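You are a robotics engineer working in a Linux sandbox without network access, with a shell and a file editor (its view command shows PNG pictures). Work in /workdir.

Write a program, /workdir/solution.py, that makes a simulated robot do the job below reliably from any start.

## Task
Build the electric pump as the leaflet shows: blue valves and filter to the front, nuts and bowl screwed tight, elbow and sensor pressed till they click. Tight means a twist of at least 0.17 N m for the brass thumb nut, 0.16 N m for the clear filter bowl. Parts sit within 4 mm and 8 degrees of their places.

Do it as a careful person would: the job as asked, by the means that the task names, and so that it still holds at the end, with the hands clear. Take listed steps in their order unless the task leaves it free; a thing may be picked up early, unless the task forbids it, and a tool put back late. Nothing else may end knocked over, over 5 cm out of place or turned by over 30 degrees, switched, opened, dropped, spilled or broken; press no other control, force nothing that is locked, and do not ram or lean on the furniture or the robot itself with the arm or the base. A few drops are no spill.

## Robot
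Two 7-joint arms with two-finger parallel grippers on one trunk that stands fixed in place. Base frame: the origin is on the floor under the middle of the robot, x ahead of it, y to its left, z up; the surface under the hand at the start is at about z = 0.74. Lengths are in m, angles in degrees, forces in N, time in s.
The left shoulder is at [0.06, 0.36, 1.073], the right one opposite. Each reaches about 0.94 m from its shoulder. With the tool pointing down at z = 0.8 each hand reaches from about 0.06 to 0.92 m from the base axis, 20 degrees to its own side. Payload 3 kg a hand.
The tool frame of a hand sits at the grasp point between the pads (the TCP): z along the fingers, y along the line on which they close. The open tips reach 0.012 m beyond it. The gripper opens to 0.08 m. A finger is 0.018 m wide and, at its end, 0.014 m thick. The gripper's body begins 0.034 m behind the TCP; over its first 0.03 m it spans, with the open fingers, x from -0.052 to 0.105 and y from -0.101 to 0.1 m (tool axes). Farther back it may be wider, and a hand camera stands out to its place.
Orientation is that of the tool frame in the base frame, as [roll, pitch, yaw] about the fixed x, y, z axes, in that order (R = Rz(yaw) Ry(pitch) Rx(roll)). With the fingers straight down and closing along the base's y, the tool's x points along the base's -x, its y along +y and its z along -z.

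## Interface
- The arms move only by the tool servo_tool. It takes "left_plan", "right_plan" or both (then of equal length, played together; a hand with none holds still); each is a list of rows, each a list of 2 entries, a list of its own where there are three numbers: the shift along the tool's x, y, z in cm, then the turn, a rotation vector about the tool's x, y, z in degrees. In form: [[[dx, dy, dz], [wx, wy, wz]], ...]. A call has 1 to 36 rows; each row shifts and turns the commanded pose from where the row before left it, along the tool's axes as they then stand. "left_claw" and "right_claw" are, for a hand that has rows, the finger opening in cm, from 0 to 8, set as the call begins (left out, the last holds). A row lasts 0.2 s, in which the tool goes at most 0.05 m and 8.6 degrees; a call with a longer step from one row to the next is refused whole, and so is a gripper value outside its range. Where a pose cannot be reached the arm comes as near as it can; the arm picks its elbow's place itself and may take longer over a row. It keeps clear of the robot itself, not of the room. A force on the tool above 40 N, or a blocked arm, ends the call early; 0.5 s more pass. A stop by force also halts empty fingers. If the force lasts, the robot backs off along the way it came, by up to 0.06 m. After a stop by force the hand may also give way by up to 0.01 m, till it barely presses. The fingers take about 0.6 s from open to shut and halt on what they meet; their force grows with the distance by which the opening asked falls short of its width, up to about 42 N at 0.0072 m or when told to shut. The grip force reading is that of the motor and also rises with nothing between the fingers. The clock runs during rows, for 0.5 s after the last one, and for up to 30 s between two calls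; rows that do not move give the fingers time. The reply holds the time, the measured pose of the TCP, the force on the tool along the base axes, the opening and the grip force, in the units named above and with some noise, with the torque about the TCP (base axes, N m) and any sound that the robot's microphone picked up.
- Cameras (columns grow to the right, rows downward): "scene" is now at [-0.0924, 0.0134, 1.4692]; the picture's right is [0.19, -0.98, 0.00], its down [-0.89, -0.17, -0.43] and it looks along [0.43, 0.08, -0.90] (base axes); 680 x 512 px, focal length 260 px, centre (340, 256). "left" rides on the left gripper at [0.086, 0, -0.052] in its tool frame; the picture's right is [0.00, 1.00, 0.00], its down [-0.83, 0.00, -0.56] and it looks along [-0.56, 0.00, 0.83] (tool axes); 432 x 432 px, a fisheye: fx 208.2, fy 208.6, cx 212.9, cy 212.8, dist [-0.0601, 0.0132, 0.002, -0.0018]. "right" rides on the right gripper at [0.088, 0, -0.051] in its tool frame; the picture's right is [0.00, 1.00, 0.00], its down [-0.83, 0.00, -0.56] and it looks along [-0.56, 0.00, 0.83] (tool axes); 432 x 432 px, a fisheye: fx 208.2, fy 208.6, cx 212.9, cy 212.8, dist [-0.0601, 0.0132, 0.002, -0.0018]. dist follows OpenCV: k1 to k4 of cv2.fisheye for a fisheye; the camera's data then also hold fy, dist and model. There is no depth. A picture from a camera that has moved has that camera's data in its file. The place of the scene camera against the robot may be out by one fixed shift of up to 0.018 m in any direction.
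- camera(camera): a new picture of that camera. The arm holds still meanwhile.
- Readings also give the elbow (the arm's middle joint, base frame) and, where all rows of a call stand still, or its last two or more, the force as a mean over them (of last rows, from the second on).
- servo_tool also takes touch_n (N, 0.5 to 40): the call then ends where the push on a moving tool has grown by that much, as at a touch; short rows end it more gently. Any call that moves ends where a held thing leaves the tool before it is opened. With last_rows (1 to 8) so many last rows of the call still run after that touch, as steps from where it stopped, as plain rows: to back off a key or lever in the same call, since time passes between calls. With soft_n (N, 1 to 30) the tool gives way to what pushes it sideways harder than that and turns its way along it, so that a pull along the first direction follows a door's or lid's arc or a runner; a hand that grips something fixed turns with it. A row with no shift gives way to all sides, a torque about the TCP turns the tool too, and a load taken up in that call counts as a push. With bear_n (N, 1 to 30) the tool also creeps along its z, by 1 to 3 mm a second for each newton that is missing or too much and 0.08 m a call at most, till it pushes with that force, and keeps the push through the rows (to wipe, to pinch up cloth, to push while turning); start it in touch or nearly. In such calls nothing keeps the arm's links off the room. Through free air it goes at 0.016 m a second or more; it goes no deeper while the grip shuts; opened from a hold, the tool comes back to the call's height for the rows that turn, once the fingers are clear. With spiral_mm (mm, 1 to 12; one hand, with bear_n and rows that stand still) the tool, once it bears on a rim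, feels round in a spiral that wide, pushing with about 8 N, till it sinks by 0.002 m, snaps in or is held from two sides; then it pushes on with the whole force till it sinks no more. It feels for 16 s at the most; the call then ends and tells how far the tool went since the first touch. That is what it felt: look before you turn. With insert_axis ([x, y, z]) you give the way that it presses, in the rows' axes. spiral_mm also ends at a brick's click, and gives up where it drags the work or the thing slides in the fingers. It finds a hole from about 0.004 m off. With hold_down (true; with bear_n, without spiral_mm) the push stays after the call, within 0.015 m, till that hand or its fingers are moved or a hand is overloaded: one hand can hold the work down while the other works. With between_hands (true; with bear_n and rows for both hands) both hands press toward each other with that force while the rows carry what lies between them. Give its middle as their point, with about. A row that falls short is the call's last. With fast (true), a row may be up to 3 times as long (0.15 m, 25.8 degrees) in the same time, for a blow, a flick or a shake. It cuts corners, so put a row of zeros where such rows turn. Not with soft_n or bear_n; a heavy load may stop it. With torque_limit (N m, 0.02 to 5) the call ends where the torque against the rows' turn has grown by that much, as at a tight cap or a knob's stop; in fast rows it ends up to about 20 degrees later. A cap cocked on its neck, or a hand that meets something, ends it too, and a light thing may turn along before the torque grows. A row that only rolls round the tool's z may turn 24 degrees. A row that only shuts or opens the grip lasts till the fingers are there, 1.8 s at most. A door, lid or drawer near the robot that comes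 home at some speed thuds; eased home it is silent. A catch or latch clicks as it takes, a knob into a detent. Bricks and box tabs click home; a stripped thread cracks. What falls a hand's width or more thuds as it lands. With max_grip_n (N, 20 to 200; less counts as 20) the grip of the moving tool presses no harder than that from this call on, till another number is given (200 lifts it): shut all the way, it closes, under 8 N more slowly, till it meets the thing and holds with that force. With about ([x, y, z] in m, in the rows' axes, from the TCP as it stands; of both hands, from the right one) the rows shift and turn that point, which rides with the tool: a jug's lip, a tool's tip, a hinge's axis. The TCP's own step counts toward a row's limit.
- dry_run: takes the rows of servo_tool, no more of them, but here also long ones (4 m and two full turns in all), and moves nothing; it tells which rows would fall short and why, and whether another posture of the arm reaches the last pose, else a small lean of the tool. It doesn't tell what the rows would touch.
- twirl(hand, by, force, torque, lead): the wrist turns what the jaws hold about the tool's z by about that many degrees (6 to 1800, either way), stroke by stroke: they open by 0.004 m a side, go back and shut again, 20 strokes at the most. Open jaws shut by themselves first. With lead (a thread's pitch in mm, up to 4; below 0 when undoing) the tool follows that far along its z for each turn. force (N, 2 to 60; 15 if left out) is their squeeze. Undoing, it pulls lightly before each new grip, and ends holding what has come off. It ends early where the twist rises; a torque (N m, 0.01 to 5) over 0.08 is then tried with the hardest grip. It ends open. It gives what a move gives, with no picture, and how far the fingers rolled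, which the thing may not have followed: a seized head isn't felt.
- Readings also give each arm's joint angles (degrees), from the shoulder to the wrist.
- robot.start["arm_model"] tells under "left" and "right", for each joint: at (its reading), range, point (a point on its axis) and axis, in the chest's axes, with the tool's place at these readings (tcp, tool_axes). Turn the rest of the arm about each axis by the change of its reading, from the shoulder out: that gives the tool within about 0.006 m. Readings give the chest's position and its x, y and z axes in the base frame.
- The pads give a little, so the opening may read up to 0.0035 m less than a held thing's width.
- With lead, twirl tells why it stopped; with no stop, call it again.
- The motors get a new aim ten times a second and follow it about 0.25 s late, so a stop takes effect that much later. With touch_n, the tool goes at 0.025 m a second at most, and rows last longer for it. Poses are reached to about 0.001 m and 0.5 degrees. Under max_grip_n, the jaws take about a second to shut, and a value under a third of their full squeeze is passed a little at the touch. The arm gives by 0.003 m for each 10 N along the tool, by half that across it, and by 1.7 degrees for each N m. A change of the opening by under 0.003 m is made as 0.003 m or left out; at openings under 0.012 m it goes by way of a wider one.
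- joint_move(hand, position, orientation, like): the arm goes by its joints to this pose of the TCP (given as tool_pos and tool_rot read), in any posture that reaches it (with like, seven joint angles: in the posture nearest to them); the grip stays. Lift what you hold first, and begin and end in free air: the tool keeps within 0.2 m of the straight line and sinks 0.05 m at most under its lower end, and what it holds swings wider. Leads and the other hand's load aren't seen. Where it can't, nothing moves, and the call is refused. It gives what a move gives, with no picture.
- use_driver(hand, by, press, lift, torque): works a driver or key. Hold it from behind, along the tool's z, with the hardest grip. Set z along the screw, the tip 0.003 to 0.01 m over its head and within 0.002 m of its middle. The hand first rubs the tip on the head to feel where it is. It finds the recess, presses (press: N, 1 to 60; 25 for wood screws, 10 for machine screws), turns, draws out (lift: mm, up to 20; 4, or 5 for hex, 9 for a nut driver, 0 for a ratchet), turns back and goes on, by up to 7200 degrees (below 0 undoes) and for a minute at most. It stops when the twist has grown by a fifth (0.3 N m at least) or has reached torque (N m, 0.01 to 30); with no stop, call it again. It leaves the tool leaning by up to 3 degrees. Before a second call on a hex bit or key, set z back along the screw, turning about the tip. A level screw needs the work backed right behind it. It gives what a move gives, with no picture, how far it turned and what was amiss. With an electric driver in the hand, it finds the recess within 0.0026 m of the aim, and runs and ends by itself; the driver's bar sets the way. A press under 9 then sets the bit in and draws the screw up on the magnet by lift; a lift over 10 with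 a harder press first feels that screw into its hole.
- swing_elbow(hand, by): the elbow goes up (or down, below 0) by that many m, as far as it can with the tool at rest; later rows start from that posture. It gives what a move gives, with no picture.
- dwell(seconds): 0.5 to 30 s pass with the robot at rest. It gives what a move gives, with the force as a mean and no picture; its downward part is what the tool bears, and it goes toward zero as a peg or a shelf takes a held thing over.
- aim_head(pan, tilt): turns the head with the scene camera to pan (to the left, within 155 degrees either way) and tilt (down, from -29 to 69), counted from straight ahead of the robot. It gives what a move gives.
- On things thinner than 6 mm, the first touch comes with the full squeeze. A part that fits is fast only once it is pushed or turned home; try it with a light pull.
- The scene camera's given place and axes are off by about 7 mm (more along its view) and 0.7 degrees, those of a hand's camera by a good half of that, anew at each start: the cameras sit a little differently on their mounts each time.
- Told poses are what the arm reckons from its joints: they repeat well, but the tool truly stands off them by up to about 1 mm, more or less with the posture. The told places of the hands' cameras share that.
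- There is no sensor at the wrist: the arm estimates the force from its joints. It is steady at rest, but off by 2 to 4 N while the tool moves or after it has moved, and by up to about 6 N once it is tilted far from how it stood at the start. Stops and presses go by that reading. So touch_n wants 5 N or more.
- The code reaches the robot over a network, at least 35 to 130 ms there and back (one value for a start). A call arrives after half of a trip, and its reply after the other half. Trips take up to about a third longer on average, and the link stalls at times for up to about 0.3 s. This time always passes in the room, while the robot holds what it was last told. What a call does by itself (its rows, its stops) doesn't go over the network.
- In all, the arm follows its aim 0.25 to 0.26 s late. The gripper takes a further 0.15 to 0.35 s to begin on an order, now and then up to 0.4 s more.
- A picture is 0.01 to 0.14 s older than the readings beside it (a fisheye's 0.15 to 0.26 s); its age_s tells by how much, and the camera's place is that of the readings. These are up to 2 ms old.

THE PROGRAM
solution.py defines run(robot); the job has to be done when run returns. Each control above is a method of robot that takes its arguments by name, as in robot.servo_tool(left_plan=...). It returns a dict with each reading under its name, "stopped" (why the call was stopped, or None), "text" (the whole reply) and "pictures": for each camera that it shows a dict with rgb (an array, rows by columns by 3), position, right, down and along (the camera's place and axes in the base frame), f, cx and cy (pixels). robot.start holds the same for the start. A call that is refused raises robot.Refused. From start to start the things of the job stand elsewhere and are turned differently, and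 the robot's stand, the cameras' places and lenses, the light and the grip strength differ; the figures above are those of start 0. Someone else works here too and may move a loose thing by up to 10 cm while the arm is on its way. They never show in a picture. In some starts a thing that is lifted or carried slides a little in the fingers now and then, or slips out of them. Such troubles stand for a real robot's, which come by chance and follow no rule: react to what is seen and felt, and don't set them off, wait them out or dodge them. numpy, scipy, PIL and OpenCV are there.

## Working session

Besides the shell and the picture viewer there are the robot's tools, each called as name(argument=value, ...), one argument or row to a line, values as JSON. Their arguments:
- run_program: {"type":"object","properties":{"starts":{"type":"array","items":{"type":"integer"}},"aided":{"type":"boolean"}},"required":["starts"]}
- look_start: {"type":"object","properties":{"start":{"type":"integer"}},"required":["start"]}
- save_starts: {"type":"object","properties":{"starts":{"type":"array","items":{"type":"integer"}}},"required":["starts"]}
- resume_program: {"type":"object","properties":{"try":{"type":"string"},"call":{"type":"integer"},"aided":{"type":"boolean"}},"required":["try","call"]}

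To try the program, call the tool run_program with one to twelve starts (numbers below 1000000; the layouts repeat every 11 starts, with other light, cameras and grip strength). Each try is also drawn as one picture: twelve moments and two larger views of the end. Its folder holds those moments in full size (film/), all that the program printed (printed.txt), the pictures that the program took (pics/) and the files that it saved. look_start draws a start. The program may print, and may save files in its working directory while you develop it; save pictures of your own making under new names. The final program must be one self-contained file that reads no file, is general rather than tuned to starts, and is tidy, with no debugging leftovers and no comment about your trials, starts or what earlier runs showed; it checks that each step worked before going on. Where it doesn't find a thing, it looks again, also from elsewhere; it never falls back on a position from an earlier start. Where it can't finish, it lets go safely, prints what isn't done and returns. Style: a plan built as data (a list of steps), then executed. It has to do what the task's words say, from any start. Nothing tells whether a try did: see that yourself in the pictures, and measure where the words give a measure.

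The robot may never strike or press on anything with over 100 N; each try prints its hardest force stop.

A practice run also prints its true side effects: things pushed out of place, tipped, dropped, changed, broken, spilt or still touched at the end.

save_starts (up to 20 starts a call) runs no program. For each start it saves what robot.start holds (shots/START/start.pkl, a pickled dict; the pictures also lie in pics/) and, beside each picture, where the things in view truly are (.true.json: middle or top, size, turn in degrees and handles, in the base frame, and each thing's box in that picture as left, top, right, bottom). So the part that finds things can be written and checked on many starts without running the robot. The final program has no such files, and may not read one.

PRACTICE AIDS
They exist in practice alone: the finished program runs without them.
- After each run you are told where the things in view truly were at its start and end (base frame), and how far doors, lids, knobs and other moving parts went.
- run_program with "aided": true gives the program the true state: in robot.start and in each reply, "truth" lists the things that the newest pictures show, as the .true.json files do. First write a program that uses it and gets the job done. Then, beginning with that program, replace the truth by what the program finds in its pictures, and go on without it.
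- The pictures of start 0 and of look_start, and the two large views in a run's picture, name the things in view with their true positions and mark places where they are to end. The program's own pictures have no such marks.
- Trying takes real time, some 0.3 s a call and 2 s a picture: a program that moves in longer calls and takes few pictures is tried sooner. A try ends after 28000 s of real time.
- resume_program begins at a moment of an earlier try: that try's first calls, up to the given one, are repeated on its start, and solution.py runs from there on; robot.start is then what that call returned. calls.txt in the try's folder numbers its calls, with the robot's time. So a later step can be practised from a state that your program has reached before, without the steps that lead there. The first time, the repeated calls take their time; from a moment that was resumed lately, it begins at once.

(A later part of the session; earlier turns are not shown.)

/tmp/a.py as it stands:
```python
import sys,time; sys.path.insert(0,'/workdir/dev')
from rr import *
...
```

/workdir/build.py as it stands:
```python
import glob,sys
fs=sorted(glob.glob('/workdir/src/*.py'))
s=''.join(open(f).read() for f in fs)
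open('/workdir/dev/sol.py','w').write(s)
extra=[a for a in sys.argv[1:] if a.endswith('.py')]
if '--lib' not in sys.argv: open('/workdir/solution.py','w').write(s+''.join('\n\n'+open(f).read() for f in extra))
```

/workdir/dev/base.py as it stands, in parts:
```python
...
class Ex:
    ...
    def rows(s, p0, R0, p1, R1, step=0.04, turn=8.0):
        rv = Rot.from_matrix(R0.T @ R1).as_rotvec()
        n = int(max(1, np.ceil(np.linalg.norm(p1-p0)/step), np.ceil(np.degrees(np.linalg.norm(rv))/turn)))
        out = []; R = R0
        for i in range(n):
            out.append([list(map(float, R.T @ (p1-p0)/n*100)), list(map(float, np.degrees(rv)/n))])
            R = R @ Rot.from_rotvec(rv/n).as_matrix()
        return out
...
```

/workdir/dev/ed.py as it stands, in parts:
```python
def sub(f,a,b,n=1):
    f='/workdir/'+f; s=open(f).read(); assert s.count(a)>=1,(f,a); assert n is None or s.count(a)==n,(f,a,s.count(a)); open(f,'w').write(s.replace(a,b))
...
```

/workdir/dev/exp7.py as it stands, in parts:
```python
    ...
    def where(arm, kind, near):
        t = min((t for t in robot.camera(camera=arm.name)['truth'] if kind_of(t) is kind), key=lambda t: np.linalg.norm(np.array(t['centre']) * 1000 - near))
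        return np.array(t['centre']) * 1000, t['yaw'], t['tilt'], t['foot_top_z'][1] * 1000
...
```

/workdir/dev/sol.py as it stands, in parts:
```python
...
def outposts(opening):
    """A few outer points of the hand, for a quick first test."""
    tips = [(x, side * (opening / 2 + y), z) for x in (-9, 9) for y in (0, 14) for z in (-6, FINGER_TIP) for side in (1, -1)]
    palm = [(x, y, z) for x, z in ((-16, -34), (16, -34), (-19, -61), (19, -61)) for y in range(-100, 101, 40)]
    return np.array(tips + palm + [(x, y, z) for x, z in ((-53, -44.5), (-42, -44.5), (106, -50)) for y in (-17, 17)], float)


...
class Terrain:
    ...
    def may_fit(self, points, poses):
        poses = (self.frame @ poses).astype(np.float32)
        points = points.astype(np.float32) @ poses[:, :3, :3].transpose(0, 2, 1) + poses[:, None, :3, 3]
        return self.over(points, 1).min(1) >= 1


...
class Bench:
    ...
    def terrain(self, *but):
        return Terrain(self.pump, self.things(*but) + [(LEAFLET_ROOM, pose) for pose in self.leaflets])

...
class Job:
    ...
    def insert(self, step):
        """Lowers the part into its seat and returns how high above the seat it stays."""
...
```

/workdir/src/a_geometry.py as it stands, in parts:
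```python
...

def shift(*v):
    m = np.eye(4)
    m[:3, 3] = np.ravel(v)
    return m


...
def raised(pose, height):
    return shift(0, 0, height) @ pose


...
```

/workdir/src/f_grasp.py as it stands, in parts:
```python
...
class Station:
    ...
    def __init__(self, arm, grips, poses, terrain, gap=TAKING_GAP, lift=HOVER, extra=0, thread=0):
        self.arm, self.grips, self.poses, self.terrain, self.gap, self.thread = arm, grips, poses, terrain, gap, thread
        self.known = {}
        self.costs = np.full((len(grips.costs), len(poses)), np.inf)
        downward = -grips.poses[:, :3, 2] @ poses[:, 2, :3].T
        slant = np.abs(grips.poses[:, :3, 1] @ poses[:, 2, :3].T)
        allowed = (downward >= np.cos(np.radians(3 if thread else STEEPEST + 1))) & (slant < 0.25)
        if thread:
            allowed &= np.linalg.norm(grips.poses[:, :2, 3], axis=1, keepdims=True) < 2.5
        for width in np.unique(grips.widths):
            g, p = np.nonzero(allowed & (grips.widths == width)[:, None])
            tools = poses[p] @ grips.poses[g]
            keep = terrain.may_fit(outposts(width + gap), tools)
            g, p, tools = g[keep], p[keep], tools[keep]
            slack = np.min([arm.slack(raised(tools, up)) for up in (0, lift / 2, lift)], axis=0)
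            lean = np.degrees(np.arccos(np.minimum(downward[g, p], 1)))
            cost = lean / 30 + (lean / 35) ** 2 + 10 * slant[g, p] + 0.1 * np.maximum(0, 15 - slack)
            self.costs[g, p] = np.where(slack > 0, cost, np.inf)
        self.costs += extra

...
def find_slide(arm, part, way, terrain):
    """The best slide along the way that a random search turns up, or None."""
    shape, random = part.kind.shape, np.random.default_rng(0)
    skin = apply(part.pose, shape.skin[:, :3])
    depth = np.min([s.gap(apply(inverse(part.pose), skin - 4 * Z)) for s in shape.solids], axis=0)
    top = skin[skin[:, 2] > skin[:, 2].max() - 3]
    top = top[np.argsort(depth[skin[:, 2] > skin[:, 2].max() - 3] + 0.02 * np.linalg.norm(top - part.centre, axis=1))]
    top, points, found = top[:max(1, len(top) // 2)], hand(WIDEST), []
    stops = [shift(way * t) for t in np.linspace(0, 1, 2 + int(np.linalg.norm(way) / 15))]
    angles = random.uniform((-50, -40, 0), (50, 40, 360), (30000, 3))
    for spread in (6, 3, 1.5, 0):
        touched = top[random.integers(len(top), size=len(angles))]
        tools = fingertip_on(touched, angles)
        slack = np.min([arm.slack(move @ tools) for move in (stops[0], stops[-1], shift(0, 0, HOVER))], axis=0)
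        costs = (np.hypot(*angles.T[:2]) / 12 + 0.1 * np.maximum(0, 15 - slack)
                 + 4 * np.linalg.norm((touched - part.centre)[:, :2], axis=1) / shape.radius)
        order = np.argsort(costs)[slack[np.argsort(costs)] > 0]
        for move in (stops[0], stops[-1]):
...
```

```bash
cd /workdir; export OMP_NUM_THREADS=1 OPENBLAS_NUM_THREADS=1; python3 - <<'E'
import sys; sys.path.insert(0,'/workdir/dev')
from ed import *
sub('src/f_grasp.py','''        for width in np.unique(grips.widths):
            g, p = np.nonzero(allowed & (grips.widths == width)[:, None])
            tools = poses[p] @ grips.poses[g]
            keep = terrain.may_fit(outposts(width + gap), tools)
            g, p, tools = g[keep], p[keep], tools[keep]
            slack = np.min([arm.slack(raised(tools, up)) for up in (0, lift / 2, lift)], axis=0)
            lean = np.degrees(np.arccos(np.minimum(downward[g, p], 1)))
            cost = lean / 30 + (lean / 35) ** 2 + 10 * slant[g, p] + 0.1 * np.maximum(0, 15 - slack)
            self.costs[g, p] = np.where(slack > 0, cost, np.inf)
''','''        for width in np.unique(grips.widths):
            for pairs in batches(np.argwhere(allowed & (grips.widths == width)[:, None])):
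                tools = poses[pairs[:, 1]] @ grips.poses[pairs[:, 0]]
                keep = terrain.may_fit(outposts(width + gap), tools)
                (g, p), tools = pairs[keep].T, tools[keep]
                slack = np.min([arm.slack(raised(tools, up)) for up in (0, lift / 2, lift)], axis=0)
                lean = np.degrees(np.arccos(np.minimum(downward[g, p], 1)))
                cost = lean / 30 + (lean / 35) ** 2 + 10 * slant[g, p] + 0.1 * np.maximum(0, 15 - slack)
                self.costs[g, p] = np.where(slack > 0, cost, np.inf)
''')
sub('src/a_geometry.py','''def shift(*v):''','''def batches(rows, size=5000):
    return [rows[i:i + size] for i in range(0, len(rows), size)]


def shift(*v):''')
sub('src/f_grasp.py','''random.uniform((-50, -40, 0), (50, 40, 360), (30000, 3))''','''random.uniform((-50, -40, 0), (50, 40, 360), (30000, 3))''')
E
python3 build.py --lib; cat /tmp/a.py | head -40; cat dev/t_plan.py
```

```text
import sys,time; sys.path.insert(0,'/workdir/dev')
from rr import *
print(hwm()); r=Run('018_start403'); b=r.bench('s0032_step'); b.loose=[]; ps=[r.pic(n) for n in sorted(r.meta) if n<=32]; print(len(ps),hwm())
b.update(ps); print(hwm(),len(b.loose)); del ps
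import mock; job=Job(mock.Mock(0))
for st in PLAN[:3]+PLAN[7:8]+PLAN[-2:]: choose(b,job.arms,st); print(hwm())
"""plans all steps on a layout with a kinematic stand-in and perfect sight"""
from util import *
import sol, time, sys, mock, io, contextlib
NAMES={k.name:k for k in KINDS.values()}
def go(s):
    rob=mock.Mock(0); job=Job(rob); cal=pickle.load(open(f'cal/{s}.pk','rb'))
    T=pickle.load(open(f'../runs/013_start{s}/T.pkl','rb'))
    b=job.bench=Bench(cal['pump'],cal['mat'],[st.kind for st in PLAN]); b.leaflets=cal['leaf']
    b.loose=[Part(NAMES[n],p,sc) for n,p,sc in pickle.load(open(f'cal/{s}_found.pk','rb'))]
    for p in b.loose:
        t=[t for t in T if kind_of(t) is p.kind and np.linalg.norm(np.array(t['centre'])*1000-p.centre)<12]
        if t and t[0]['tilt']==0 and p.kind is not SENSOR and p.kind is not ELBOW: p.pose=pose_of(t[0]); p.pose[2,3]=t[0]['foot_top_z'][0]*1000+b.pump[2,3]-841
        elif t and t[0]['tilt']==101:
            r=resting_poses(p.kind,101,0); p.pose=shift(*t[0]['centre'][:2],0)@shift(*(np.array(t[0]['centre'][:2])*999),b.mat[2,3]+8)@r[(s*5)%12]
    Arm.look=lambda self:None; Job.search=lambda *a:False; Bench.review=lambda *a,**k:None; Bench.update=lambda *a,**k:None; sol.see_held=lambda p,k,h:h
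    Job.inspect=lambda self,arm,step:(self.look_aside(arm,arm.tool),Part(step.kind,self.bench.pump@shift(step.seat)))[1]
    out=[]; g0=Job.grasp; sv=rob.servo_tool
    class J(Job):
        def slide(self,part,sl):
            out.append('SLIDE %s %s %s c%.0f lean %.0f'%(part.kind.name,sl.arm.name,(sl.way@b.pump[:3,:2]).round(),sl.cost,angle_between(sl.tool[:3,2],-Z))); Job.slide(self,part,sl)
        def grasp(self,part,tr):
            arm=tr.arm; rob.width=tr.width; a,e=tr.start@tr.grip,tr.end@tr.grip
            out.append('%s%s%.0f(%.0f,%.0f)%s'%(part.kind.name.split()[-1][:3],arm.name[0].upper(),tr.cost,angle_between(a[:3,2],-Z),angle_between(e[:3,2],-Z),'' if tr.step in PLAN else '>%s'%apply(inverse(b.pump),tr.end[:3,3])[:2].round()))
            g0(self,part,tr)
        def set_down(self):
            e=self.load.transfer.end if self.load.transfer else None; Job.set_down(self)
            if e is not None: self.bench.loose[-1].pose=e
        def slide_mat(self,sl):
            out.append('MAT %s %s'%(sl.arm.name,sl.way.round())); Job.slide_mat(self,sl)
        def follow_mat(self,arm,way): self.bench=self.bench.with_mat(shift(way)@self.bench.mat)
    job.__class__=J
    def servo(**a):
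        for h in ('left','right'):
            if a.get(h+'_claw')==0: a[h+'_claw']=rob.width/10-.1
        r=sv(**a); r['heard']='snap' if a.get('bear_n',0)>=20 else None; r['stopped']=None
        for arm in job.arms: r[arm.name+'_elbow']=[0,0,2]
        return r
    rob.servo_tool=servo; rob.twirl=lambda **a:dict(rob.state,**{'fingers rolled':2400,'stopped':'twist'})
    t0=time.process_time()
    for st in PLAN:
        if not any(p.kind is st.kind for p in job.bench.loose): out.append('NO '+st.name); continue
        t=time.process_time(); f=io.StringIO()
        with contextlib.redirect_stdout(f):
            try: job.carry_out(st)
            except Hopeless as e: out.append('HOPELESS '+st.name); job.load=None
        if f.getvalue(): out.append(str(collections.Counter(f.getvalue().strip().split('\n'))))
        if time.process_time()-t>10: out.append('cpu%.0f'%(time.process_time()-t))
    job.withdraw()
    print(s%11,'cpu %.0f'%(time.process_time()-t0),'t',rob.state['t'],' '.join(out),flush=True)
if __name__=='__main__':
    import multiprocessing as mp
    with mp.Pool(2,maxtasksperchild=1) as P: P.map(go,[308+int(a) for a in sys.argv[1:]] or range(308,319),1)
```

```bash
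cd /workdir/dev; export OMP_NUM_THREADS=1 OPENBLAS_NUM_THREADS=1; (time python3 -W ignore /tmp/a.py) 2>&1 | tail -20 & python3 -W ignore t_plan.py 9; wait; free -m
```

```text
['94572', '92080']
15 ['135024', '135024']
['216340', '203620'] 18
['216340', '171576']
['222852', '183904']
['222852', '184168']
['222852', '184168']
['222852', '185980']
['222852', '186764']

real	1m15.613s
user	1m14.843s
sys	0m0.243s
9 cpu 92 t 755.5 hubR4(0,0) diaR20(0,0)>[  28. -116.] beaR15(40,40) cpu13 houL7(10,10) diaL9(0,0) pisL5(0,0) pisR6(10,10) SLIDE valve plate left [-21. -28.] c12 lean 27 plaL10(10,10) valL4(0,0) valR24(1,1)>[  44. -109.] valR16(11,90)>[-16. -12.] valL4(0,0) valL4(0,0) valL5(10,10) heaL2(0,0) nutL5(0,0) nutR5(0,0) filR1(0,0) bowR1(0,0) elbL4(20,20) senR5(0,0)
               total        used        free      shared  buff/cache   available
Mem:            3984         364        3564          13         282        3620
Swap:              0           0           0
```

```bash
cd /workdir; python3 build.py dev/hook.py
```

```text
(no output)
```

run_program(
  starts=[418,419,420,421,422,423,424,425,426,427,428],
  aided=true,
)

```text
start 418: the program ran to its end; ended at 1877 s after 619 calls; force stops 0; side effects: none; picture: runs/019_start418/film.png
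truly, at the start (base frame, m): brass drive hub middle [0.642, 0.124, 0.748], turned -164.0 degrees; steel bearing middle [0.321, 0.017, 0.745], turned 134.0 degrees; grey drive housing middle [0.379, 0.153, 0.75], turned 95.0 degrees; black diaphragm middle [0.609, -0.03, 0.758], turned -90.0 degrees; orange piston middle [0.699, -0.171, 0.747], turned -136.0 degrees; orange piston middle [0.546, -0.106, 0.755], turned -2.0 degrees; cream valve plate middle [0.403, 0.329, 0.749], turned 86.0 degrees; blue inlet valve middle [0.387, 0.033, 0.755], turned -26.0 degrees; blue inlet valve middle [0.379, -0.1, 0.758], turned -90.0 degrees; red outlet valve middle [0.379, -0.045, 0.758], turned -90.0 degrees; red outlet valve middle [0.379, -0.155, 0.758], turned -90.0 degrees; black pump head middle [0.43, 0.481, 0.756], turned 70.0 degrees; gauze filter middle [0.584, -0.125, 0.766], turned -90.0 degrees; brass thumb nut middle [0.439, -0.125, 0.755], turned -90.0 degrees; brass thumb nut middle [0.504, -0.125, 0.755], turned -90.0 degrees; clear filter bowl middle [0.557, -0.181, 0.766], turned -16.0 degrees
truly, at the end (base frame, m): grey drive housing middle [0.494, 0.159, 0.851], turned 90.0 degrees; black diaphragm middle [0.494, 0.159, 0.863], turned -90.0 degrees; cream valve plate middle [0.493, 0.159, 0.875], turned -90.0 degrees; black pump head middle [0.487, 0.161, 0.9], turned -90.0 degrees; gauze filter middle [0.445, 0.16, 0.92], turned 155.0 degrees; brass thumb nut middle [0.494, 0.118, 0.911], turned 151.0 degrees; brass thumb nut middle [0.494, 0.202, 0.911], turned 156.0 degrees; clear filter bowl middle [0.446, 0.161, 0.926], turned 106.0 degrees; white hose elbow middle [0.533, 0.15, 0.918], turned -100.0 degrees; green pressure sensor middle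 [0.494, 0.161, 0.918], turned 88.0 degrees; black ribbed grip middle [0.374, -0.51, 0.75], turned -90.0 degrees; white pump barrel middle [0.464, -0.58, 0.785], turned -90.0 degrees; chrome spout middle [0.429, -0.42, 0.758], turned -90.0 degrees
left blue valve: the blue valve lies otherwise than it seemed
right blue valve: the blue valve lies otherwise than it seemed
right blue valve: the blue valve lies otherwise than it seemed
right blue valve: the blue valve lies otherwise than it seemed
right blue valve: the blue valve lies otherwise than it seemed
right blue valve: the blue valve lies otherwise than it seemed
pump head, filter socket to the front: the pump head is no longer there
filter in its socket: the filter does not sit right
filter in its socket: the filter does not sit right
elbow in the rear port: the elbow is no longer there
elbow in the rear port: the elbow lies otherwise than it seemed
elbow in the rear port: the elbow lies otherwise than it seemed
The pump is built.

start 419: the program ran to its end; ended at 1520 s after 499 calls; force stops 0; side effects: none; picture: runs/019_start419/film.png
truly, at the start (base frame, m): brass drive hub middle [0.586, 0.16, 0.748], turned 25.0 degrees; steel bearing middle [0.85, 0.168, 0.745], turned 16.0 degrees; grey drive housing middle [0.571, 0.257, 0.75], turned 33.0 degrees; black diaphragm middle [0.847, 0.014, 0.758], turned -90.0 degrees; orange piston middle [0.609, -0.231, 0.747], turned 99.0 degrees; orange piston middle [0.592, -0.149, 0.755], turned -127.0 degrees; cream valve plate middle [0.674, 0.391, 0.749], turned -99.0 degrees; blue inlet valve middle [0.617, 0.053, 0.758], turned -90.0 degrees; blue inlet valve middle [0.617, -0.057, 0.758], turned -90.0 degrees; red outlet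 valve middle [0.617, -0.002, 0.758], turned -90.0 degrees; red outlet valve middle [0.617, -0.112, 0.758], turned -90.0 degrees; black pump head middle [0.625, 0.609, 0.756], turned 151.0 degrees; gauze filter middle [0.822, -0.081, 0.766], turned -90.0 degrees; brass thumb nut middle [0.677, -0.082, 0.755], turned -90.0 degrees; brass thumb nut middle [0.742, -0.082, 0.755], turned -90.0 degrees; clear filter bowl middle [0.86, -0.156, 0.766], turned 158.0 degrees
truly, at the end (base frame, m): grey drive housing middle [0.694, 0.21, 0.851], turned 90.0 degrees; black diaphragm middle [0.694, 0.21, 0.863], turned -90.0 degrees; cream valve plate middle [0.694, 0.21, 0.875], turned -90.0 degrees; black pump head middle [0.686, 0.21, 0.9], turned -90.0 degrees; gauze filter middle [0.646, 0.209, 0.92], turned 16.0 degrees; brass thumb nut middle [0.694, 0.252, 0.911], turned 104.0 degrees; brass thumb nut middle [0.694, 0.168, 0.911], turned 154.0 degrees; clear filter bowl middle [0.645, 0.21, 0.926], turned -42.0 degrees; white hose elbow middle [0.734, 0.199, 0.918], turned -91.0 degrees; green pressure sensor middle [0.693, 0.21, 0.918], turned -92.0 degrees
hub on the shaft: the fingers missed the hub
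hub on the shaft: the hub is no longer there
right piston: the piston does not find its way in
The pump is built.

start 420: the program ran to its end; ended at 1143 s after 283 calls; force stops 0; side effects: none; picture: runs/019_start420/film.png
truly, at the start (base frame, m): brass drive hub middle [0.682, 0.057, 0.748], turned 71.0 degrees; steel bearing middle [0.837, 0.069, 0.745], turned 149.0 degrees; grey drive housing middle [0.607, 0.136, 0.75], turned -107.0 degrees; black diaphragm middle [0.888, -0.056, 0.758], turned -87.0 degrees; orange piston middle [0.634, -0.333, 0.747], turned 139.0 degrees; orange piston middle [0.77, -0.038, 0.755], turned 137.0 degrees; cream valve plate middle [0.647, 0.285, 0.749], turned 20.0 degrees; blue inlet valve middle [0.645, -0.047, 0.757], turned -18.0 degrees; blue inlet valve middle [0.656, -0.122, 0.757], turned -55.0 degrees; red outlet valve middle [0.659, -0.084, 0.758], turned -87.0 degrees; red outlet valve middle [0.666, -0.194, 0.758], turned -87.0 degrees; black pump head middle [0.66, 0.429, 0.756], turned 57.0 degrees; gauze filter middle [0.869, -0.152, 0.766], turned -87.0 degrees; brass thumb nut middle [0.724, -0.161, 0.755], turned -87.0 degrees; brass thumb nut middle [0.789, -0.157, 0.755], turned -87.0 degrees; clear filter bowl middle [0.897, -0.216, 0.766], turned -87.0 degrees
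truly, at the end (base frame, m): brass drive hub middle [0.744, 0.11, 0.849], turned 72.0 degrees; steel bearing middle [0.837, 0.069, 0.745], turned 149.0 degrees; grey drive housing middle [0.607, 0.136, 0.75], turned -107.0 degrees; black diaphragm middle [0.888, -0.056, 0.758], turned -87.0 degrees; orange piston middle [0.634, -0.333, 0.747], turned 139.0 degrees; orange piston middle [0.77, -0.038, 0.755], turned 137.0 degrees; cream valve plate middle [0.647, 0.285, 0.749], turned 20.0 degrees; blue inlet valve middle [0.645, -0.047, 0.757], turned -18.0 degrees; blue inlet valve middle [0.656, -0.122, 0.757], turned -55.0 degrees; red outlet valve middle [0.659, -0.084, 0.758], turned -87.0 degrees; black pump head middle [0.66, 0.429, 0.756], turned 57.0 degrees; gauze filter middle [0.869, -0.152, 0.766], turned -87.0 degrees; brass thumb nut middle [0.789, -0.157, 0.755], turned -87.0 degrees; clear filter bowl middle [0.897, -0.216, 0.766], turned -87.0 degrees; white hose elbow middle [0.728, -0.236, 0.769], turned -87.0 degrees; green pressure sensor middle [0.793, -0.222, 0.762], turned -87.0 degrees
bearing on the hub: there is no way to take the bearing
bearing on the hub: there is no way to take the bearing
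bearing on the hub: there is no way to take the bearing
bearing on the hub: there is no way to take the bearing
bearing on the hub: there is no way to take the bearing
bearing on the hub: there is no way to take the bearing
bearing on the hub: there is no way to take the bearing
bearing on the hub: there is no way to take the bearing
bearing on the hub: there is no way to take the bearing
bearing on the hub: there is no way to take the bearing
bearing on the hub: there is no way to take the bearing
bearing on the hub: there is no way to take the bearing
bearing on the hub: there is no way to take the bearing
bearing on the hub: there is no way to take the bearing
bearing on the hub: there is no way to take the bearing
bearing on the hub: there is no way to take the bearing
bearing on the hub: there is no way to take the bearing
bearing on the hub: there is no way to take the bearing
bearing on the hub: there is no way to take the bearing
bearing on the hub: there is no way to take the bearing
bearing on the hub: there is no way to take the bearing
bearing on the hub: there is no way to take the bearing
bearing on the hub: there is no way to take the bearing
bearing on the hub: there is no way to take the bearing
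Stopped: too many setbacks.  Not done: bearing on the hub; housing on the studs; diaphragm on the housing; left piston; right piston; valve plate, blue rings to the front; left red valve; right red valve; left blue valve; right blue valve; pump head, filter socket to the front; left thumb nut; right thumb nut; filter in its socket; bowl over the filter; elbow in the rear port; sensor in the middle port.

start 421: the program ran to its end; ended at 1498 s after 489 calls; force stops 0; side effects: none; picture: runs/019_start421/film.png
truly, at the start (base frame, m): brass drive hub middle [0.656, -0.328, 0.748], turned 139.0 degrees; steel bearing middle [0.902, -0.247, 0.745], turned 93.0 degrees; grey drive housing middle [0.61, 0.256, 0.75], turned -158.0 degrees; black diaphragm middle [0.809, -0.08, 0.758], turned -90.0 degrees; orange piston middle [0.863, -0.197, 0.749], turned 28.0 degrees; orange piston middle [0.803, 0.073, 0.747], turned 99.0 degrees; cream valve plate middle [0.583, 0.089, 0.749], turned 154.0 degrees; blue inlet valve middle [0.579, -0.04, 0.758], turned -90.0 degrees; blue inlet valve middle [0.553, -0.139, 0.755], turned -104.0 degrees; red outlet valve middle [0.579, -0.095, 0.758], turned -90.0 degrees; black pump head middle [0.641, 0.535, 0.756], turned -16.0 degrees; gauze filter middle [0.784, -0.175, 0.766], turned -90.0 degrees; brass thumb nut middle [0.639, -0.175, 0.755], turned -90.0 degrees; brass thumb nut middle [0.704, -0.175, 0.755], turned -90.0 degrees; clear filter bowl middle [0.809, -0.24, 0.766], turned -90.0 degrees; white hose elbow middle [0.639, -0.251, 0.769], turned -90.0 degrees
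truly, at the end (base frame, m): grey drive housing middle [0.693, 0.111, 0.851], turned -90.0 degrees; black diaphragm middle [0.693, 0.11, 0.863], turned -90.0 degrees; cream valve plate middle [0.694, 0.109, 0.875], turned -90.0 degrees; blue inlet valve middle [0.553, -0.14, 0.755], turned -102.0 degrees; black pump head middle [0.641, 0.535, 0.756], turned -16.0 degrees; gauze filter middle [0.784, -0.175, 0.766], turned -90.0 degrees; brass thumb nut middle [0.639, -0.175, 0.755], turned -90.0 degrees; brass thumb nut middle [0.704, -0.175, 0.755], turned -90.0 degrees; clear filter bowl middle [0.809, -0.24, 0.766], turned -90.0 degrees; white hose elbow middle [0.639, -0.251, 0.769], turned -90.0 degrees; green pressure sensor middle [0.704, -0.24, 0.762], turned -90.0 degrees
bearing on the hub: there is no way to take the bearing
left piston: the piston lies otherwise than it seemed
left piston: the piston lies otherwise than it seemed
right blue valve: the fingers met something on their way to the blue valve
right blue valve: the fingers met something on their way to the blue valve
right blue valve: the fingers met something on their way to the blue valve
right blue valve: the fingers met something on their way to the blue valve
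right blue valve: the fingers met something on their way to the blue valve
right blue valve: the fingers met something on their way to the blue valve
right blue valve: the fingers met something on their way to the blue valve
right blue valve: the fingers met something on their way to the blue valve
right blue valve: the fingers met something on their way to the blue valve
right blue valve: the fingers met something on their way to the blue valve
right blue valve: the fingers met something on their way to the blue valve
right blue valve: the fingers met something on their way to the blue valve
right blue valve: the fingers met something on their way to the blue valve
right blue valve: the fingers met something on their way to the blue valve
right blue valve: the fingers met something on their way to the blue valve
right blue valve: the fingers met something on their way to the blue valve
right blue valve: the fingers met something on their way to the blue valve
right blue valve: the fingers met something on their way to the blue valve
right blue valve: the fingers met something on their way to the blue valve
right blue valve: the fingers met something on their way to the blue valve
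right blue valve: the fingers met something on their way to the blue valve
right blue valve: the fingers met something on their way to the blue valve
right blue valve: the fingers met something on their way to the blue valve
right blue valve: the fingers met something on their way to the blue valve
Stopped: too many setbacks.  Not done: right blue valve; pump head, filter socket to the front; left thumb nut; right thumb nut; filter in its socket; bowl over the filter; elbow in the rear port; sensor in the middle port.

start 422: the program ran to its end; ended at 1524 s after 511 calls; force stops 0; side effects: none; picture: runs/019_start422/film.png
truly, at the start (base frame, m): brass drive hub middle [0.845, -0.149, 0.748], turned 114.0 degrees; steel bearing middle [0.551, 0.152, 0.745], turned -22.0 degrees; grey drive housing middle [0.591, 0.45, 0.75], turned 138.0 degrees; black diaphragm middle [0.759, -0.03, 0.758], turned -90.0 degrees; orange piston middle [0.607, -0.045, 0.755], turned -34.0 degrees; orange piston middle [0.482, 0.085, 0.747], turned 170.0 degrees; cream valve plate middle [0.619, 0.29, 0.749], turned -74.0 degrees; blue inlet valve middle [0.545, 0.015, 0.757], turned 24.0 degrees; blue inlet valve middle [0.529, -0.1, 0.758], turned -90.0 degrees; red outlet valve middle [0.529, -0.045, 0.758], turned -90.0 degrees; red outlet valve middle [0.529, -0.155, 0.758], turned -90.0 degrees; black pump head middle [0.609, 0.602, 0.756], turned 12.0 degrees; gauze filter middle [0.734, -0.125, 0.766], turned -90.0 degrees; brass thumb nut middle [0.589, -0.125, 0.755], turned -90.0 degrees; brass thumb nut middle [0.654, -0.125, 0.755], turned -90.0 degrees; clear filter bowl middle [0.759, -0.19, 0.766], turned -90.0 degrees
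truly, at the end (base frame, m): grey drive housing middle [0.644, 0.159, 0.851], turned 90.0 degrees; black diaphragm middle [0.644, 0.159, 0.863], turned -90.0 degrees; cream valve plate middle [0.644, 0.161, 0.875], turned -90.0 degrees; black pump head middle [0.636, 0.161, 0.9], turned -90.0 degrees; gauze filter middle [0.595, 0.16, 0.92], turned -170.0 degrees; brass thumb nut middle [0.644, 0.118, 0.911], turned 103.0 degrees; brass thumb nut middle [0.644, 0.202, 0.911], turned 154.0 degrees; clear filter bowl middle [0.595, 0.16, 0.926], turned -51.0 degrees; white hose elbow middle [0.682, 0.151, 0.918], turned -103.0 degrees; green pressure sensor middle [0.643, 0.161, 0.918], turned 92.0 degrees
bearing on the hub: the bearing lies otherwise than it seemed
left piston: the piston does not sit right
valve plate, blue rings to the front: the valve plate slipped out of the fingers
elbow in the rear port: the elbow slipped out of the fingers
The pump is built.

start 423: the program ran to its end; ended at 1828 s after 551 calls; force stops 0; side effects: none; picture: runs/019_start423/film.png
truly, at the start (base frame, m): brass drive hub middle [0.597, -0.302, 0.754], turned 171.0 degrees; steel bearing middle [0.761, -0.016, 0.752], turned -113.0 degrees; grey drive housing middle [0.668, 0.323, 0.75], turned -69.0 degrees; black diaphragm middle [0.84, -0.093, 0.758], turned -88.0 degrees; orange piston middle [0.533, -0.085, 0.747], turned 67.0 degrees; cream valve plate middle [0.576, 0.106, 0.749], turned 136.0 degrees; blue inlet valve middle [0.609, -0.06, 0.758], turned -88.0 degrees; blue inlet valve middle [0.613, -0.17, 0.758], turned -88.0 degrees; red outlet valve middle [0.611, -0.115, 0.758], turned -88.0 degrees; red outlet valve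 middle [0.614, -0.225, 0.758], turned -88.0 degrees; black pump head middle [0.62, 0.551, 0.756], turned 47.0 degrees; gauze filter middle [0.818, -0.189, 0.766], turned -88.0 degrees; brass thumb nut middle [0.674, -0.193, 0.755], turned -88.0 degrees; brass thumb nut middle [0.74, -0.209, 0.755], turned -103.0 degrees; clear filter bowl middle [0.845, -0.253, 0.766], turned -88.0 degrees; white hose elbow middle [0.676, -0.269, 0.769], turned -88.0 degrees
truly, at the end (base frame, m): grey drive housing middle [0.694, 0.11, 0.851], turned -89.0 degrees; black diaphragm middle [0.694, 0.11, 0.863], turned -89.0 degrees; cream valve plate middle [0.693, 0.11, 0.875], turned -90.0 degrees; black pump head middle [0.686, 0.11, 0.9], turned -90.0 degrees; gauze filter middle [0.646, 0.111, 0.92], turned 179.0 degrees; brass thumb nut middle [0.694, 0.152, 0.911], turned 138.0 degrees; brass thumb nut middle [0.694, 0.068, 0.911], turned 105.0 degrees; clear filter bowl middle [0.645, 0.111, 0.926], turned -96.0 degrees; white hose elbow middle [0.734, 0.1, 0.918], turned -90.0 degrees; green pressure sensor middle [0.693, 0.111, 0.919], turned 92.0 degrees
bearing on the hub: the bearing lies otherwise than it seemed
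bearing on the hub: the bearing lies otherwise than it seemed
bearing on the hub: the bearing lies otherwise than it seemed
bearing on the hub: the bearing lies otherwise than it seemed
bearing on the hub: the bearing lies otherwise than it seemed
bearing on the hub: the bearing lies otherwise than it seemed
bearing on the hub: the bearing lies otherwise than it seemed
right piston: the piston is no longer there
right piston: the piston is no longer there
left thumb nut: the thumb nut slipped out of the fingers
The pump is built.

start 424: the program ran to its end; ended at 157 s after 63 calls; force stops 0; side effects: none; picture: runs/019_start424/film.png
truly, at the start (base frame, m): brass drive hub middle [0.445, 0.089, 0.748], turned -145.0 degrees; steel bearing middle [0.796, -0.093, 0.745], turned -13.0 degrees; grey drive housing middle [0.486, 0.277, 0.75], turned -107.0 degrees; black diaphragm middle [0.709, -0.03, 0.758], turned -90.0 degrees; orange piston middle [0.415, -0.006, 0.747], turned -176.0 degrees; orange piston middle [0.587, -0.303, 0.747], turned -161.0 degrees; cream valve plate middle [0.606, 0.344, 0.749], turned -89.0 degrees; blue inlet valve middle [0.479, 0.01, 0.758], turned -90.0 degrees; blue inlet valve middle [0.479, -0.1, 0.758], turned -90.0 degrees; red outlet valve middle [0.461, -0.029, 0.755], turned 43.0 degrees; red outlet valve middle [0.479, -0.155, 0.758], turned -90.0 degrees; black pump head middle [0.533, 0.528, 0.756], turned 15.0 degrees; gauze filter middle [0.711, -0.117, 0.766], turned -25.0 degrees; brass thumb nut middle [0.539, -0.125, 0.755], turned -90.0 degrees; brass thumb nut middle [0.604, -0.125, 0.755], turned -90.0 degrees; clear filter bowl middle [0.709, -0.19, 0.766], turned -90.0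 degrees
truly, at the end (base frame, m): brass drive hub middle [0.594, 0.16, 0.849], turned 165.0 degrees; steel bearing middle [0.796, -0.093, 0.745], turned -13.0 degrees; grey drive housing middle [0.486, 0.277, 0.75], turned -107.0 degrees; black diaphragm middle [0.709, -0.03, 0.758], turned -90.0 degrees; orange piston middle [0.415, -0.006, 0.747], turned -176.0 degrees; orange piston middle [0.587, -0.303, 0.747], turned -161.0 degrees; cream valve plate middle [0.606, 0.344, 0.749], turned -89.0 degrees; blue inlet valve middle [0.479, 0.01, 0.758], turned -90.0 degrees; red outlet valve middle [0.461, -0.029, 0.755], turned 43.0 degrees; black pump head middle [0.533, 0.528, 0.756], turned 15.0 degrees; gauze filter middle [0.711, -0.117, 0.766], turned -25.0 degrees; brass thumb nut middle [0.539, -0.125, 0.755], turned -90.0 degrees; brass thumb nut middle [0.604, -0.125, 0.755], turned -90.0 degrees; clear filter bowl middle [0.709, -0.19, 0.766], turned -90.0 degrees; white hose elbow middle [0.539, -0.2, 0.769], turned -90.0 degrees; green pressure sensor middle [0.604, -0.19, 0.762], turned -90.0 degrees
bearing on the hub: there is no free way for the hand
bearing on the hub: there is no free way for the hand
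bearing on the hub: there is no free way for the hand
bearing on the hub: there is no free way for the hand
bearing on the hub: there is no free way for the hand
bearing on the hub: there is no free way for the hand
bearing on the hub: there is no free way for the hand
bearing on the hub: there is no free way for the hand
bearing on the hub: there is no free way for the hand
bearing on the hub: there is no free way for the hand
bearing on the hub: there is no free way for the hand
bearing on the hub: there is no free way for the hand
bearing on the hub: there is no free way for the hand
bearing on the hub: there is no free way for the hand
bearing on the hub: there is no free way for the hand
bearing on the hub: there is no free way for the hand
bearing on the hub: there is no free way for the hand
bearing on the hub: there is no free way for the hand
bearing on the hub: there is no free way for the hand
bearing on the hub: there is no free way for the hand
bearing on the hub: there is no free way for the hand
bearing on the hub: there is no free way for the hand
bearing on the hub: there is no free way for the hand
Stopped: too many setbacks.  Not done: bearing on the hub; housing on the studs; diaphragm on the housing; left piston; right piston; valve plate, blue rings to the front; left red valve; right red valve; left blue valve; right blue valve; pump head, filter socket to the front; left thumb nut; right thumb nut; filter in its socket; bowl over the filter; elbow in the rear port; sensor in the middle port.

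start 425: the program ran to its end; ended at 1421 s after 480 calls; force stops 0; side effects: none; picture: runs/019_start425/film.png
truly, at the start (base frame, m): brass drive hub middle [0.5, 0.29, 0.748], turned 127.0 degrees; steel bearing middle [0.368, 0.223, 0.745], turned -115.0 degrees; grey drive housing middle [0.347, 0.33, 0.75], turned -104.0 degrees; black diaphragm middle [0.601, -0.022, 0.758], turned -83.0 degrees; orange piston middle [0.593, 0.168, 0.747], turned 127.0 degrees; orange piston middle [0.453, -0.025, 0.755], turned 152.0 degrees; cream valve plate middle [0.465, 0.394, 0.749], turned -107.0 degrees; blue inlet valve middle [0.368, -0.009, 0.758], turned -83.0 degrees; blue inlet valve middle [0.381, -0.118, 0.758], turned -83.0 degrees; red outlet valve middle [0.374, -0.064, 0.758], turned -83.0 degrees; red outlet valve middle [0.385, -0.155, 0.757], turned 114.0 degrees; black pump head middle [0.419, 0.575, 0.756], turned -6.0 degrees; gauze filter middle [0.587, -0.12, 0.766], turned -83.0 degrees; brass thumb nut middle [0.452, -0.125, 0.755], turned 137.0 degrees; brass thumb nut middle [0.508, -0.129, 0.755], turned -83.0 degrees; clear filter bowl middle [0.619, -0.181, 0.766], turned -83.0 degrees
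truly, at the end (base frame, m): grey drive housing middle [0.493, 0.16, 0.851], turned -90.0 degrees; black diaphragm middle [0.493, 0.159, 0.863], turned -90.0 degrees; cream valve plate middle [0.493, 0.159, 0.875], turned -90.0 degrees; black pump head middle [0.487, 0.161, 0.9], turned -90.0 degrees; gauze filter middle [0.446, 0.16, 0.92], turned 37.0 degrees; brass thumb nut middle [0.494, 0.118, 0.911], turned -19.0 degrees; brass thumb nut middle [0.494, 0.202, 0.911], turned 164.0 degrees; clear filter bowl middle [0.446, 0.161, 0.926], turned -55.0 degrees; white hose elbow middle [0.533, 0.151, 0.918], turned -99.0 degrees; green pressure sensor middle [0.494, 0.161, 0.918], turned 90.0 degrees; black ribbed grip middle [0.374, -0.51, 0.75], turned -90.0 degrees; white pump barrel middle [0.464, -0.58, 0.785], turned -90.0 degrees; chrome spout middle [0.429, -0.42, 0.758], turned -90.0 degrees
bearing on the hub: the bearing slipped out of the fingers
The pump is built.

start 426: the program ran to its end; ended at 3 s after 1 calls; force stops 0; side effects: none; picture: runs/019_start426/film.png
truly, at the start (base frame, m): brass drive hub middle [0.528, 0.146, 0.748], turned 28.0 degrees; steel bearing middle [0.266, 0.064, 0.745], turned 116.0 degrees; grey drive housing middle [0.315, 0.224, 0.75], turned -28.0 degrees; black diaphragm middle [0.559, 0.02, 0.758], turned -90.0 degrees; orange piston middle [0.652, -0.003, 0.747], turned -6.0 degrees; orange piston middle [0.36, 0.117, 0.747], turned 97.0 degrees; cream valve plate middle [0.329, 0.355, 0.749], turned -124.0 degrees; blue inlet valve middle [0.329, 0.06, 0.758], turned -90.0 degrees; blue inlet valve middle [0.329, -0.05, 0.758], turned -90.0 degrees; red outlet valve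 middle [0.32, 0.028, 0.755], turned -179.0 degrees; red outlet valve middle [0.329, -0.105, 0.758], turned -90.0 degrees; black pump head middle [0.38, 0.56, 0.756], turned -166.0 degrees; gauze filter middle [0.534, -0.075, 0.766], turned -90.0 degrees; brass thumb nut middle [0.389, -0.075, 0.755], turned -90.0 degrees; brass thumb nut middle [0.454, -0.075, 0.755], turned -90.0 degrees; clear filter bowl middle [0.559, -0.14, 0.766], turned -90.0 degrees
truly, at the end (base frame, m): brass drive hub middle [0.528, 0.146, 0.748], turned 28.0 degrees; steel bearing middle [0.266, 0.064, 0.745], turned 116.0 degrees; grey drive housing middle [0.315, 0.224, 0.75], turned -28.0 degrees; black diaphragm middle [0.559, 0.02, 0.758], turned -90.0 degrees; orange piston middle [0.652, -0.003, 0.747], turned -6.0 degrees; orange piston middle [0.36, 0.117, 0.747], turned 97.0 degrees; cream valve plate middle [0.329, 0.355, 0.749], turned -124.0 degrees; blue inlet valve middle [0.329, 0.06, 0.758], turned -90.0 degrees; blue inlet valve middle [0.329, -0.05, 0.758], turned -90.0 degrees; red outlet valve middle [0.32, 0.028, 0.755], turned -179.0 degrees; red outlet valve middle [0.329, -0.105, 0.758], turned -90.0 degrees; black pump head middle [0.38, 0.56, 0.756], turned -166.0 degrees; gauze filter middle [0.534, -0.075, 0.766], turned -90.0 degrees; brass thumb nut middle [0.389, -0.075, 0.755], turned -90.0 degrees; brass thumb nut middle [0.454, -0.075, 0.755], turned -90.0 degrees; clear filter bowl middle [0.559, -0.14, 0.766], turned -90.0 degrees
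Stopped: the left hand cannot get over the bench.  Not done: hub on the shaft; bearing on the hub; housing on the studs; diaphragm on the housing; left piston; right piston; valve plate, blue rings to the front; left red valve; right red valve; left blue valve; right blue valve; pump head, filter socket to the front; left thumb nut; right thumb nut; filter in its socket; bowl over the filter; elbow in the rear port; sensor in the middle port.

start 427: the program crashed; ended at 686 s after 288 calls; force stops 0; side effects: none; picture: runs/019_start427/film.png
truly, at the start (base frame, m): brass drive hub middle [0.611, -0.366, 0.748], turned 145.0 degrees; steel bearing middle [0.891, -0.139, 0.745], turned -169.0 degrees; grey drive housing middle [0.593, 0.34, 0.75], turned 42.0 degrees; black diaphragm middle [0.804, -0.074, 0.758], turned -90.0 degrees; orange piston middle [0.596, 0.183, 0.747], turned 38.0 degrees; orange piston middle [0.552, -0.339, 0.747], turned -93.0 degrees; cream valve plate middle [0.828, 0.088, 0.749], turned 172.0 degrees; blue inlet valve middle [0.56, -0.048, 0.757], turned 56.0 degrees; blue inlet valve middle [0.574, -0.146, 0.758], turned -90.0 degrees; red outlet valve middle [0.574, -0.091, 0.758], turned -90.0 degrees; black pump head middle [0.595, 0.484, 0.756], turned 86.0 degrees; gauze filter middle [0.779, -0.17, 0.766], turned -90.0 degrees; brass thumb nut middle [0.634, -0.171, 0.755], turned -90.0 degrees; brass thumb nut middle [0.699, -0.17, 0.755], turned -90.0 degrees; clear filter bowl middle [0.813, -0.223, 0.766], turned 111.0 degrees; white hose elbow middle [0.635, -0.246, 0.769], turned -90.0 degrees
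truly, at the end (base frame, m): grey drive housing middle [0.695, 0.111, 0.851], turned 90.0 degrees; black diaphragm middle [0.694, 0.11, 0.863], turned -90.0 degrees; cream valve plate middle [0.694, 0.11, 0.875], turned -90.0 degrees; blue inlet valve middle [0.574, -0.146, 0.758], turned -90.0 degrees; red outlet valve middle [0.706, 0.126, 0.886], turned -179.0 degrees; red outlet valve middle [0.682, 0.126, 0.886], turned 149.0 degrees; black pump head middle [0.595, 0.484, 0.756], turned 86.0 degrees; gauze filter middle [0.779, -0.17, 0.766], turned -90.0 degrees; brass thumb nut middle [0.634, -0.171, 0.755], turned -90.0 degrees; brass thumb nut middle [0.699, -0.17, 0.755], turned -90.0 degrees; clear filter bowl middle [0.813, -0.223, 0.766], turned 111.0 degrees; white hose elbow middle [0.635, -0.246, 0.769], turned -90.0 degrees; green pressure sensor middle [0.7, -0.235, 0.762], turned -90.0 degrees; large draining board middle [0.694, -0.135, 0.751], turned -90.0 degrees; electric pump leaflet middle [0.782, 0.445, 0.873], turned -89.0 degrees
hub on the shaft: the fingers missed the hub
hub on the shaft: the hub is no longer there
right red valve: the red valve lies otherwise than it seemed
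right red valve: the red valve lies otherwise than it seemed
right red valve: the red valve lies otherwise than it seemed
Traceback (most recent call last):
  File "solution.py", line 2208, in run
    try: _run(Spy(robot))
         ~~~~^^^^^^^^^^^^
  File "solution.py", line 2100, in run
    job.carry_out(steps[0])
    ~~~~~~~~~~~~~^^^^^^^^^^
  File "solution.py", line 2145, in <lambda>
    new = lambda *a, **k: f(old, *a, **k)
                          ~^^^^^^^^^^^^^^
  File "solution.py", line 2164, in _
    keep('step'); log('==', step.name, 'cpu %.0f' % time.process_time()); old(job, step)
                                                                          ~~~^^^^^^^^^^^
  File "solution.py", line 2073, in carry_out
    self.bench.loose.append(self.fit(self.load.transfer.step))
                            ~~~~~~~~^^^^^^^^^^^^^^^^^^^^^^^^^
  File "solution.py", line 2053, in fit
    seen = self.inspect(arm, step)
  File "solution.py", line 2145, in <lambda>
    new = lambda *a, **k: f(old, *a, **k)
                          ~^^^^^^^^^^^^^^
  File "solution.py", line 2192, in _
    p = old(job, arm, step); keep('inspect', step=PLAN.index(step)); log('  inspect %.2f' % p.score, p.centre - apply(job.bench.pump @ shift(step.seat), p.kind.shape.centre), '%.0f' % heading(p.pose[:3, 0]), err(p)); return p
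                                                  ~~~~~~~~~~^^^^^^
ValueError: Step(name='right red valve', kind=Kind(name='red valve', shape=<<run_path>.Shape object at 0x7f96ea75a8b0>, paints=('red',), holds=(Hold(width=12.4, z=(8.4, 16.6), at=(0, 0), closing=None, length=0, cost=0), Hold(width=15.2, z=(6.4, 8.4), at=(0, 0), closing=None, length=0, cost=5)), rests=((0, 0), (101, 0), (180, 0), (57, 0)), turns=0, two_faced=False), seat=(-16, -12, 36.4), entry=6.4, drop=0, thread=None, click=False, spares=((-16, -12, 36.4), (16, -12, 36.4))) is not in list

start 428: the program ran to its end; ended at 1532 s after 532 calls; force stops 0; side effects: none; picture: runs/019_start428/film.png
truly, at the start (base frame, m): brass drive hub middle [0.317, -0.227, 0.748], turned -152.0 degrees; steel bearing middle [0.531, 0.01, 0.753], turned 106.0 degrees; grey drive housing middle [0.359, 0.17, 0.75], turned -74.0 degrees; black diaphragm middle [0.624, -0.035, 0.758], turned -91.0 degrees; orange piston middle [0.625, 0.123, 0.747], turned -10.0 degrees; orange piston middle [0.709, -0.07, 0.747], turned 114.0 degrees; cream valve plate middle [0.335, 0.319, 0.749], turned 81.0 degrees; blue inlet valve middle [0.395, 0.007, 0.758], turned -91.0 degrees; blue inlet valve middle [0.394, -0.103, 0.758], turned -91.0 degrees; red outlet valve middle [0.394, -0.048, 0.758], turned -91.0 degrees; red outlet valve middle [0.393, -0.158, 0.758], turned -91.0 degrees; black pump head middle [0.392, 0.466, 0.756], turned -168.0 degrees; gauze filter middle [0.591, -0.144, 0.766], turned 160.0 degrees; brass thumb nut middle [0.445, -0.143, 0.755], turned 96.0 degrees; brass thumb nut middle [0.519, -0.129, 0.755], turned -91.0 degrees; clear filter bowl middle [0.623,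 -0.195, 0.766], turned -91.0 degrees
truly, at the end (base frame, m): grey drive housing middle [0.494, 0.16, 0.851], turned -89.0 degrees; black diaphragm middle [0.494, 0.161, 0.863], turned -90.0 degrees; cream valve plate middle [0.493, 0.161, 0.875], turned -90.0 degrees; black pump head middle [0.488, 0.16, 0.9], turned -90.0 degrees; gauze filter middle [0.446, 0.16, 0.92], turned -82.0 degrees; brass thumb nut middle [0.494, 0.118, 0.911], turned 21.0 degrees; brass thumb nut middle [0.494, 0.202, 0.911], turned 155.0 degrees; clear filter bowl middle [0.447, 0.16, 0.926], turned -54.0 degrees; white hose elbow middle [0.533, 0.15, 0.918], turned -102.0 degrees; green pressure sensor middle [0.495, 0.16, 0.918], turned 89.0 degrees; black ribbed grip middle [0.374, -0.51, 0.75], turned -90.0 degrees; white pump barrel middle [0.464, -0.58, 0.785], turned -90.0 degrees; chrome spout middle [0.43, -0.42, 0.758], turned -90.0 degrees; electric pump leaflet middle [0.606, 0.488, 0.873], turned -99.0 degrees
housing on the studs: the housing slipped out of the fingers
diaphragm on the housing: the diaphragm slipped out of the fingers
diaphragm on the housing: the diaphragm slipped out of the fingers
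diaphragm on the housing: the diaphragm slipped out of the fingers
right thumb nut: the thumb nut slipped out of the fingers
The pump is built.
```

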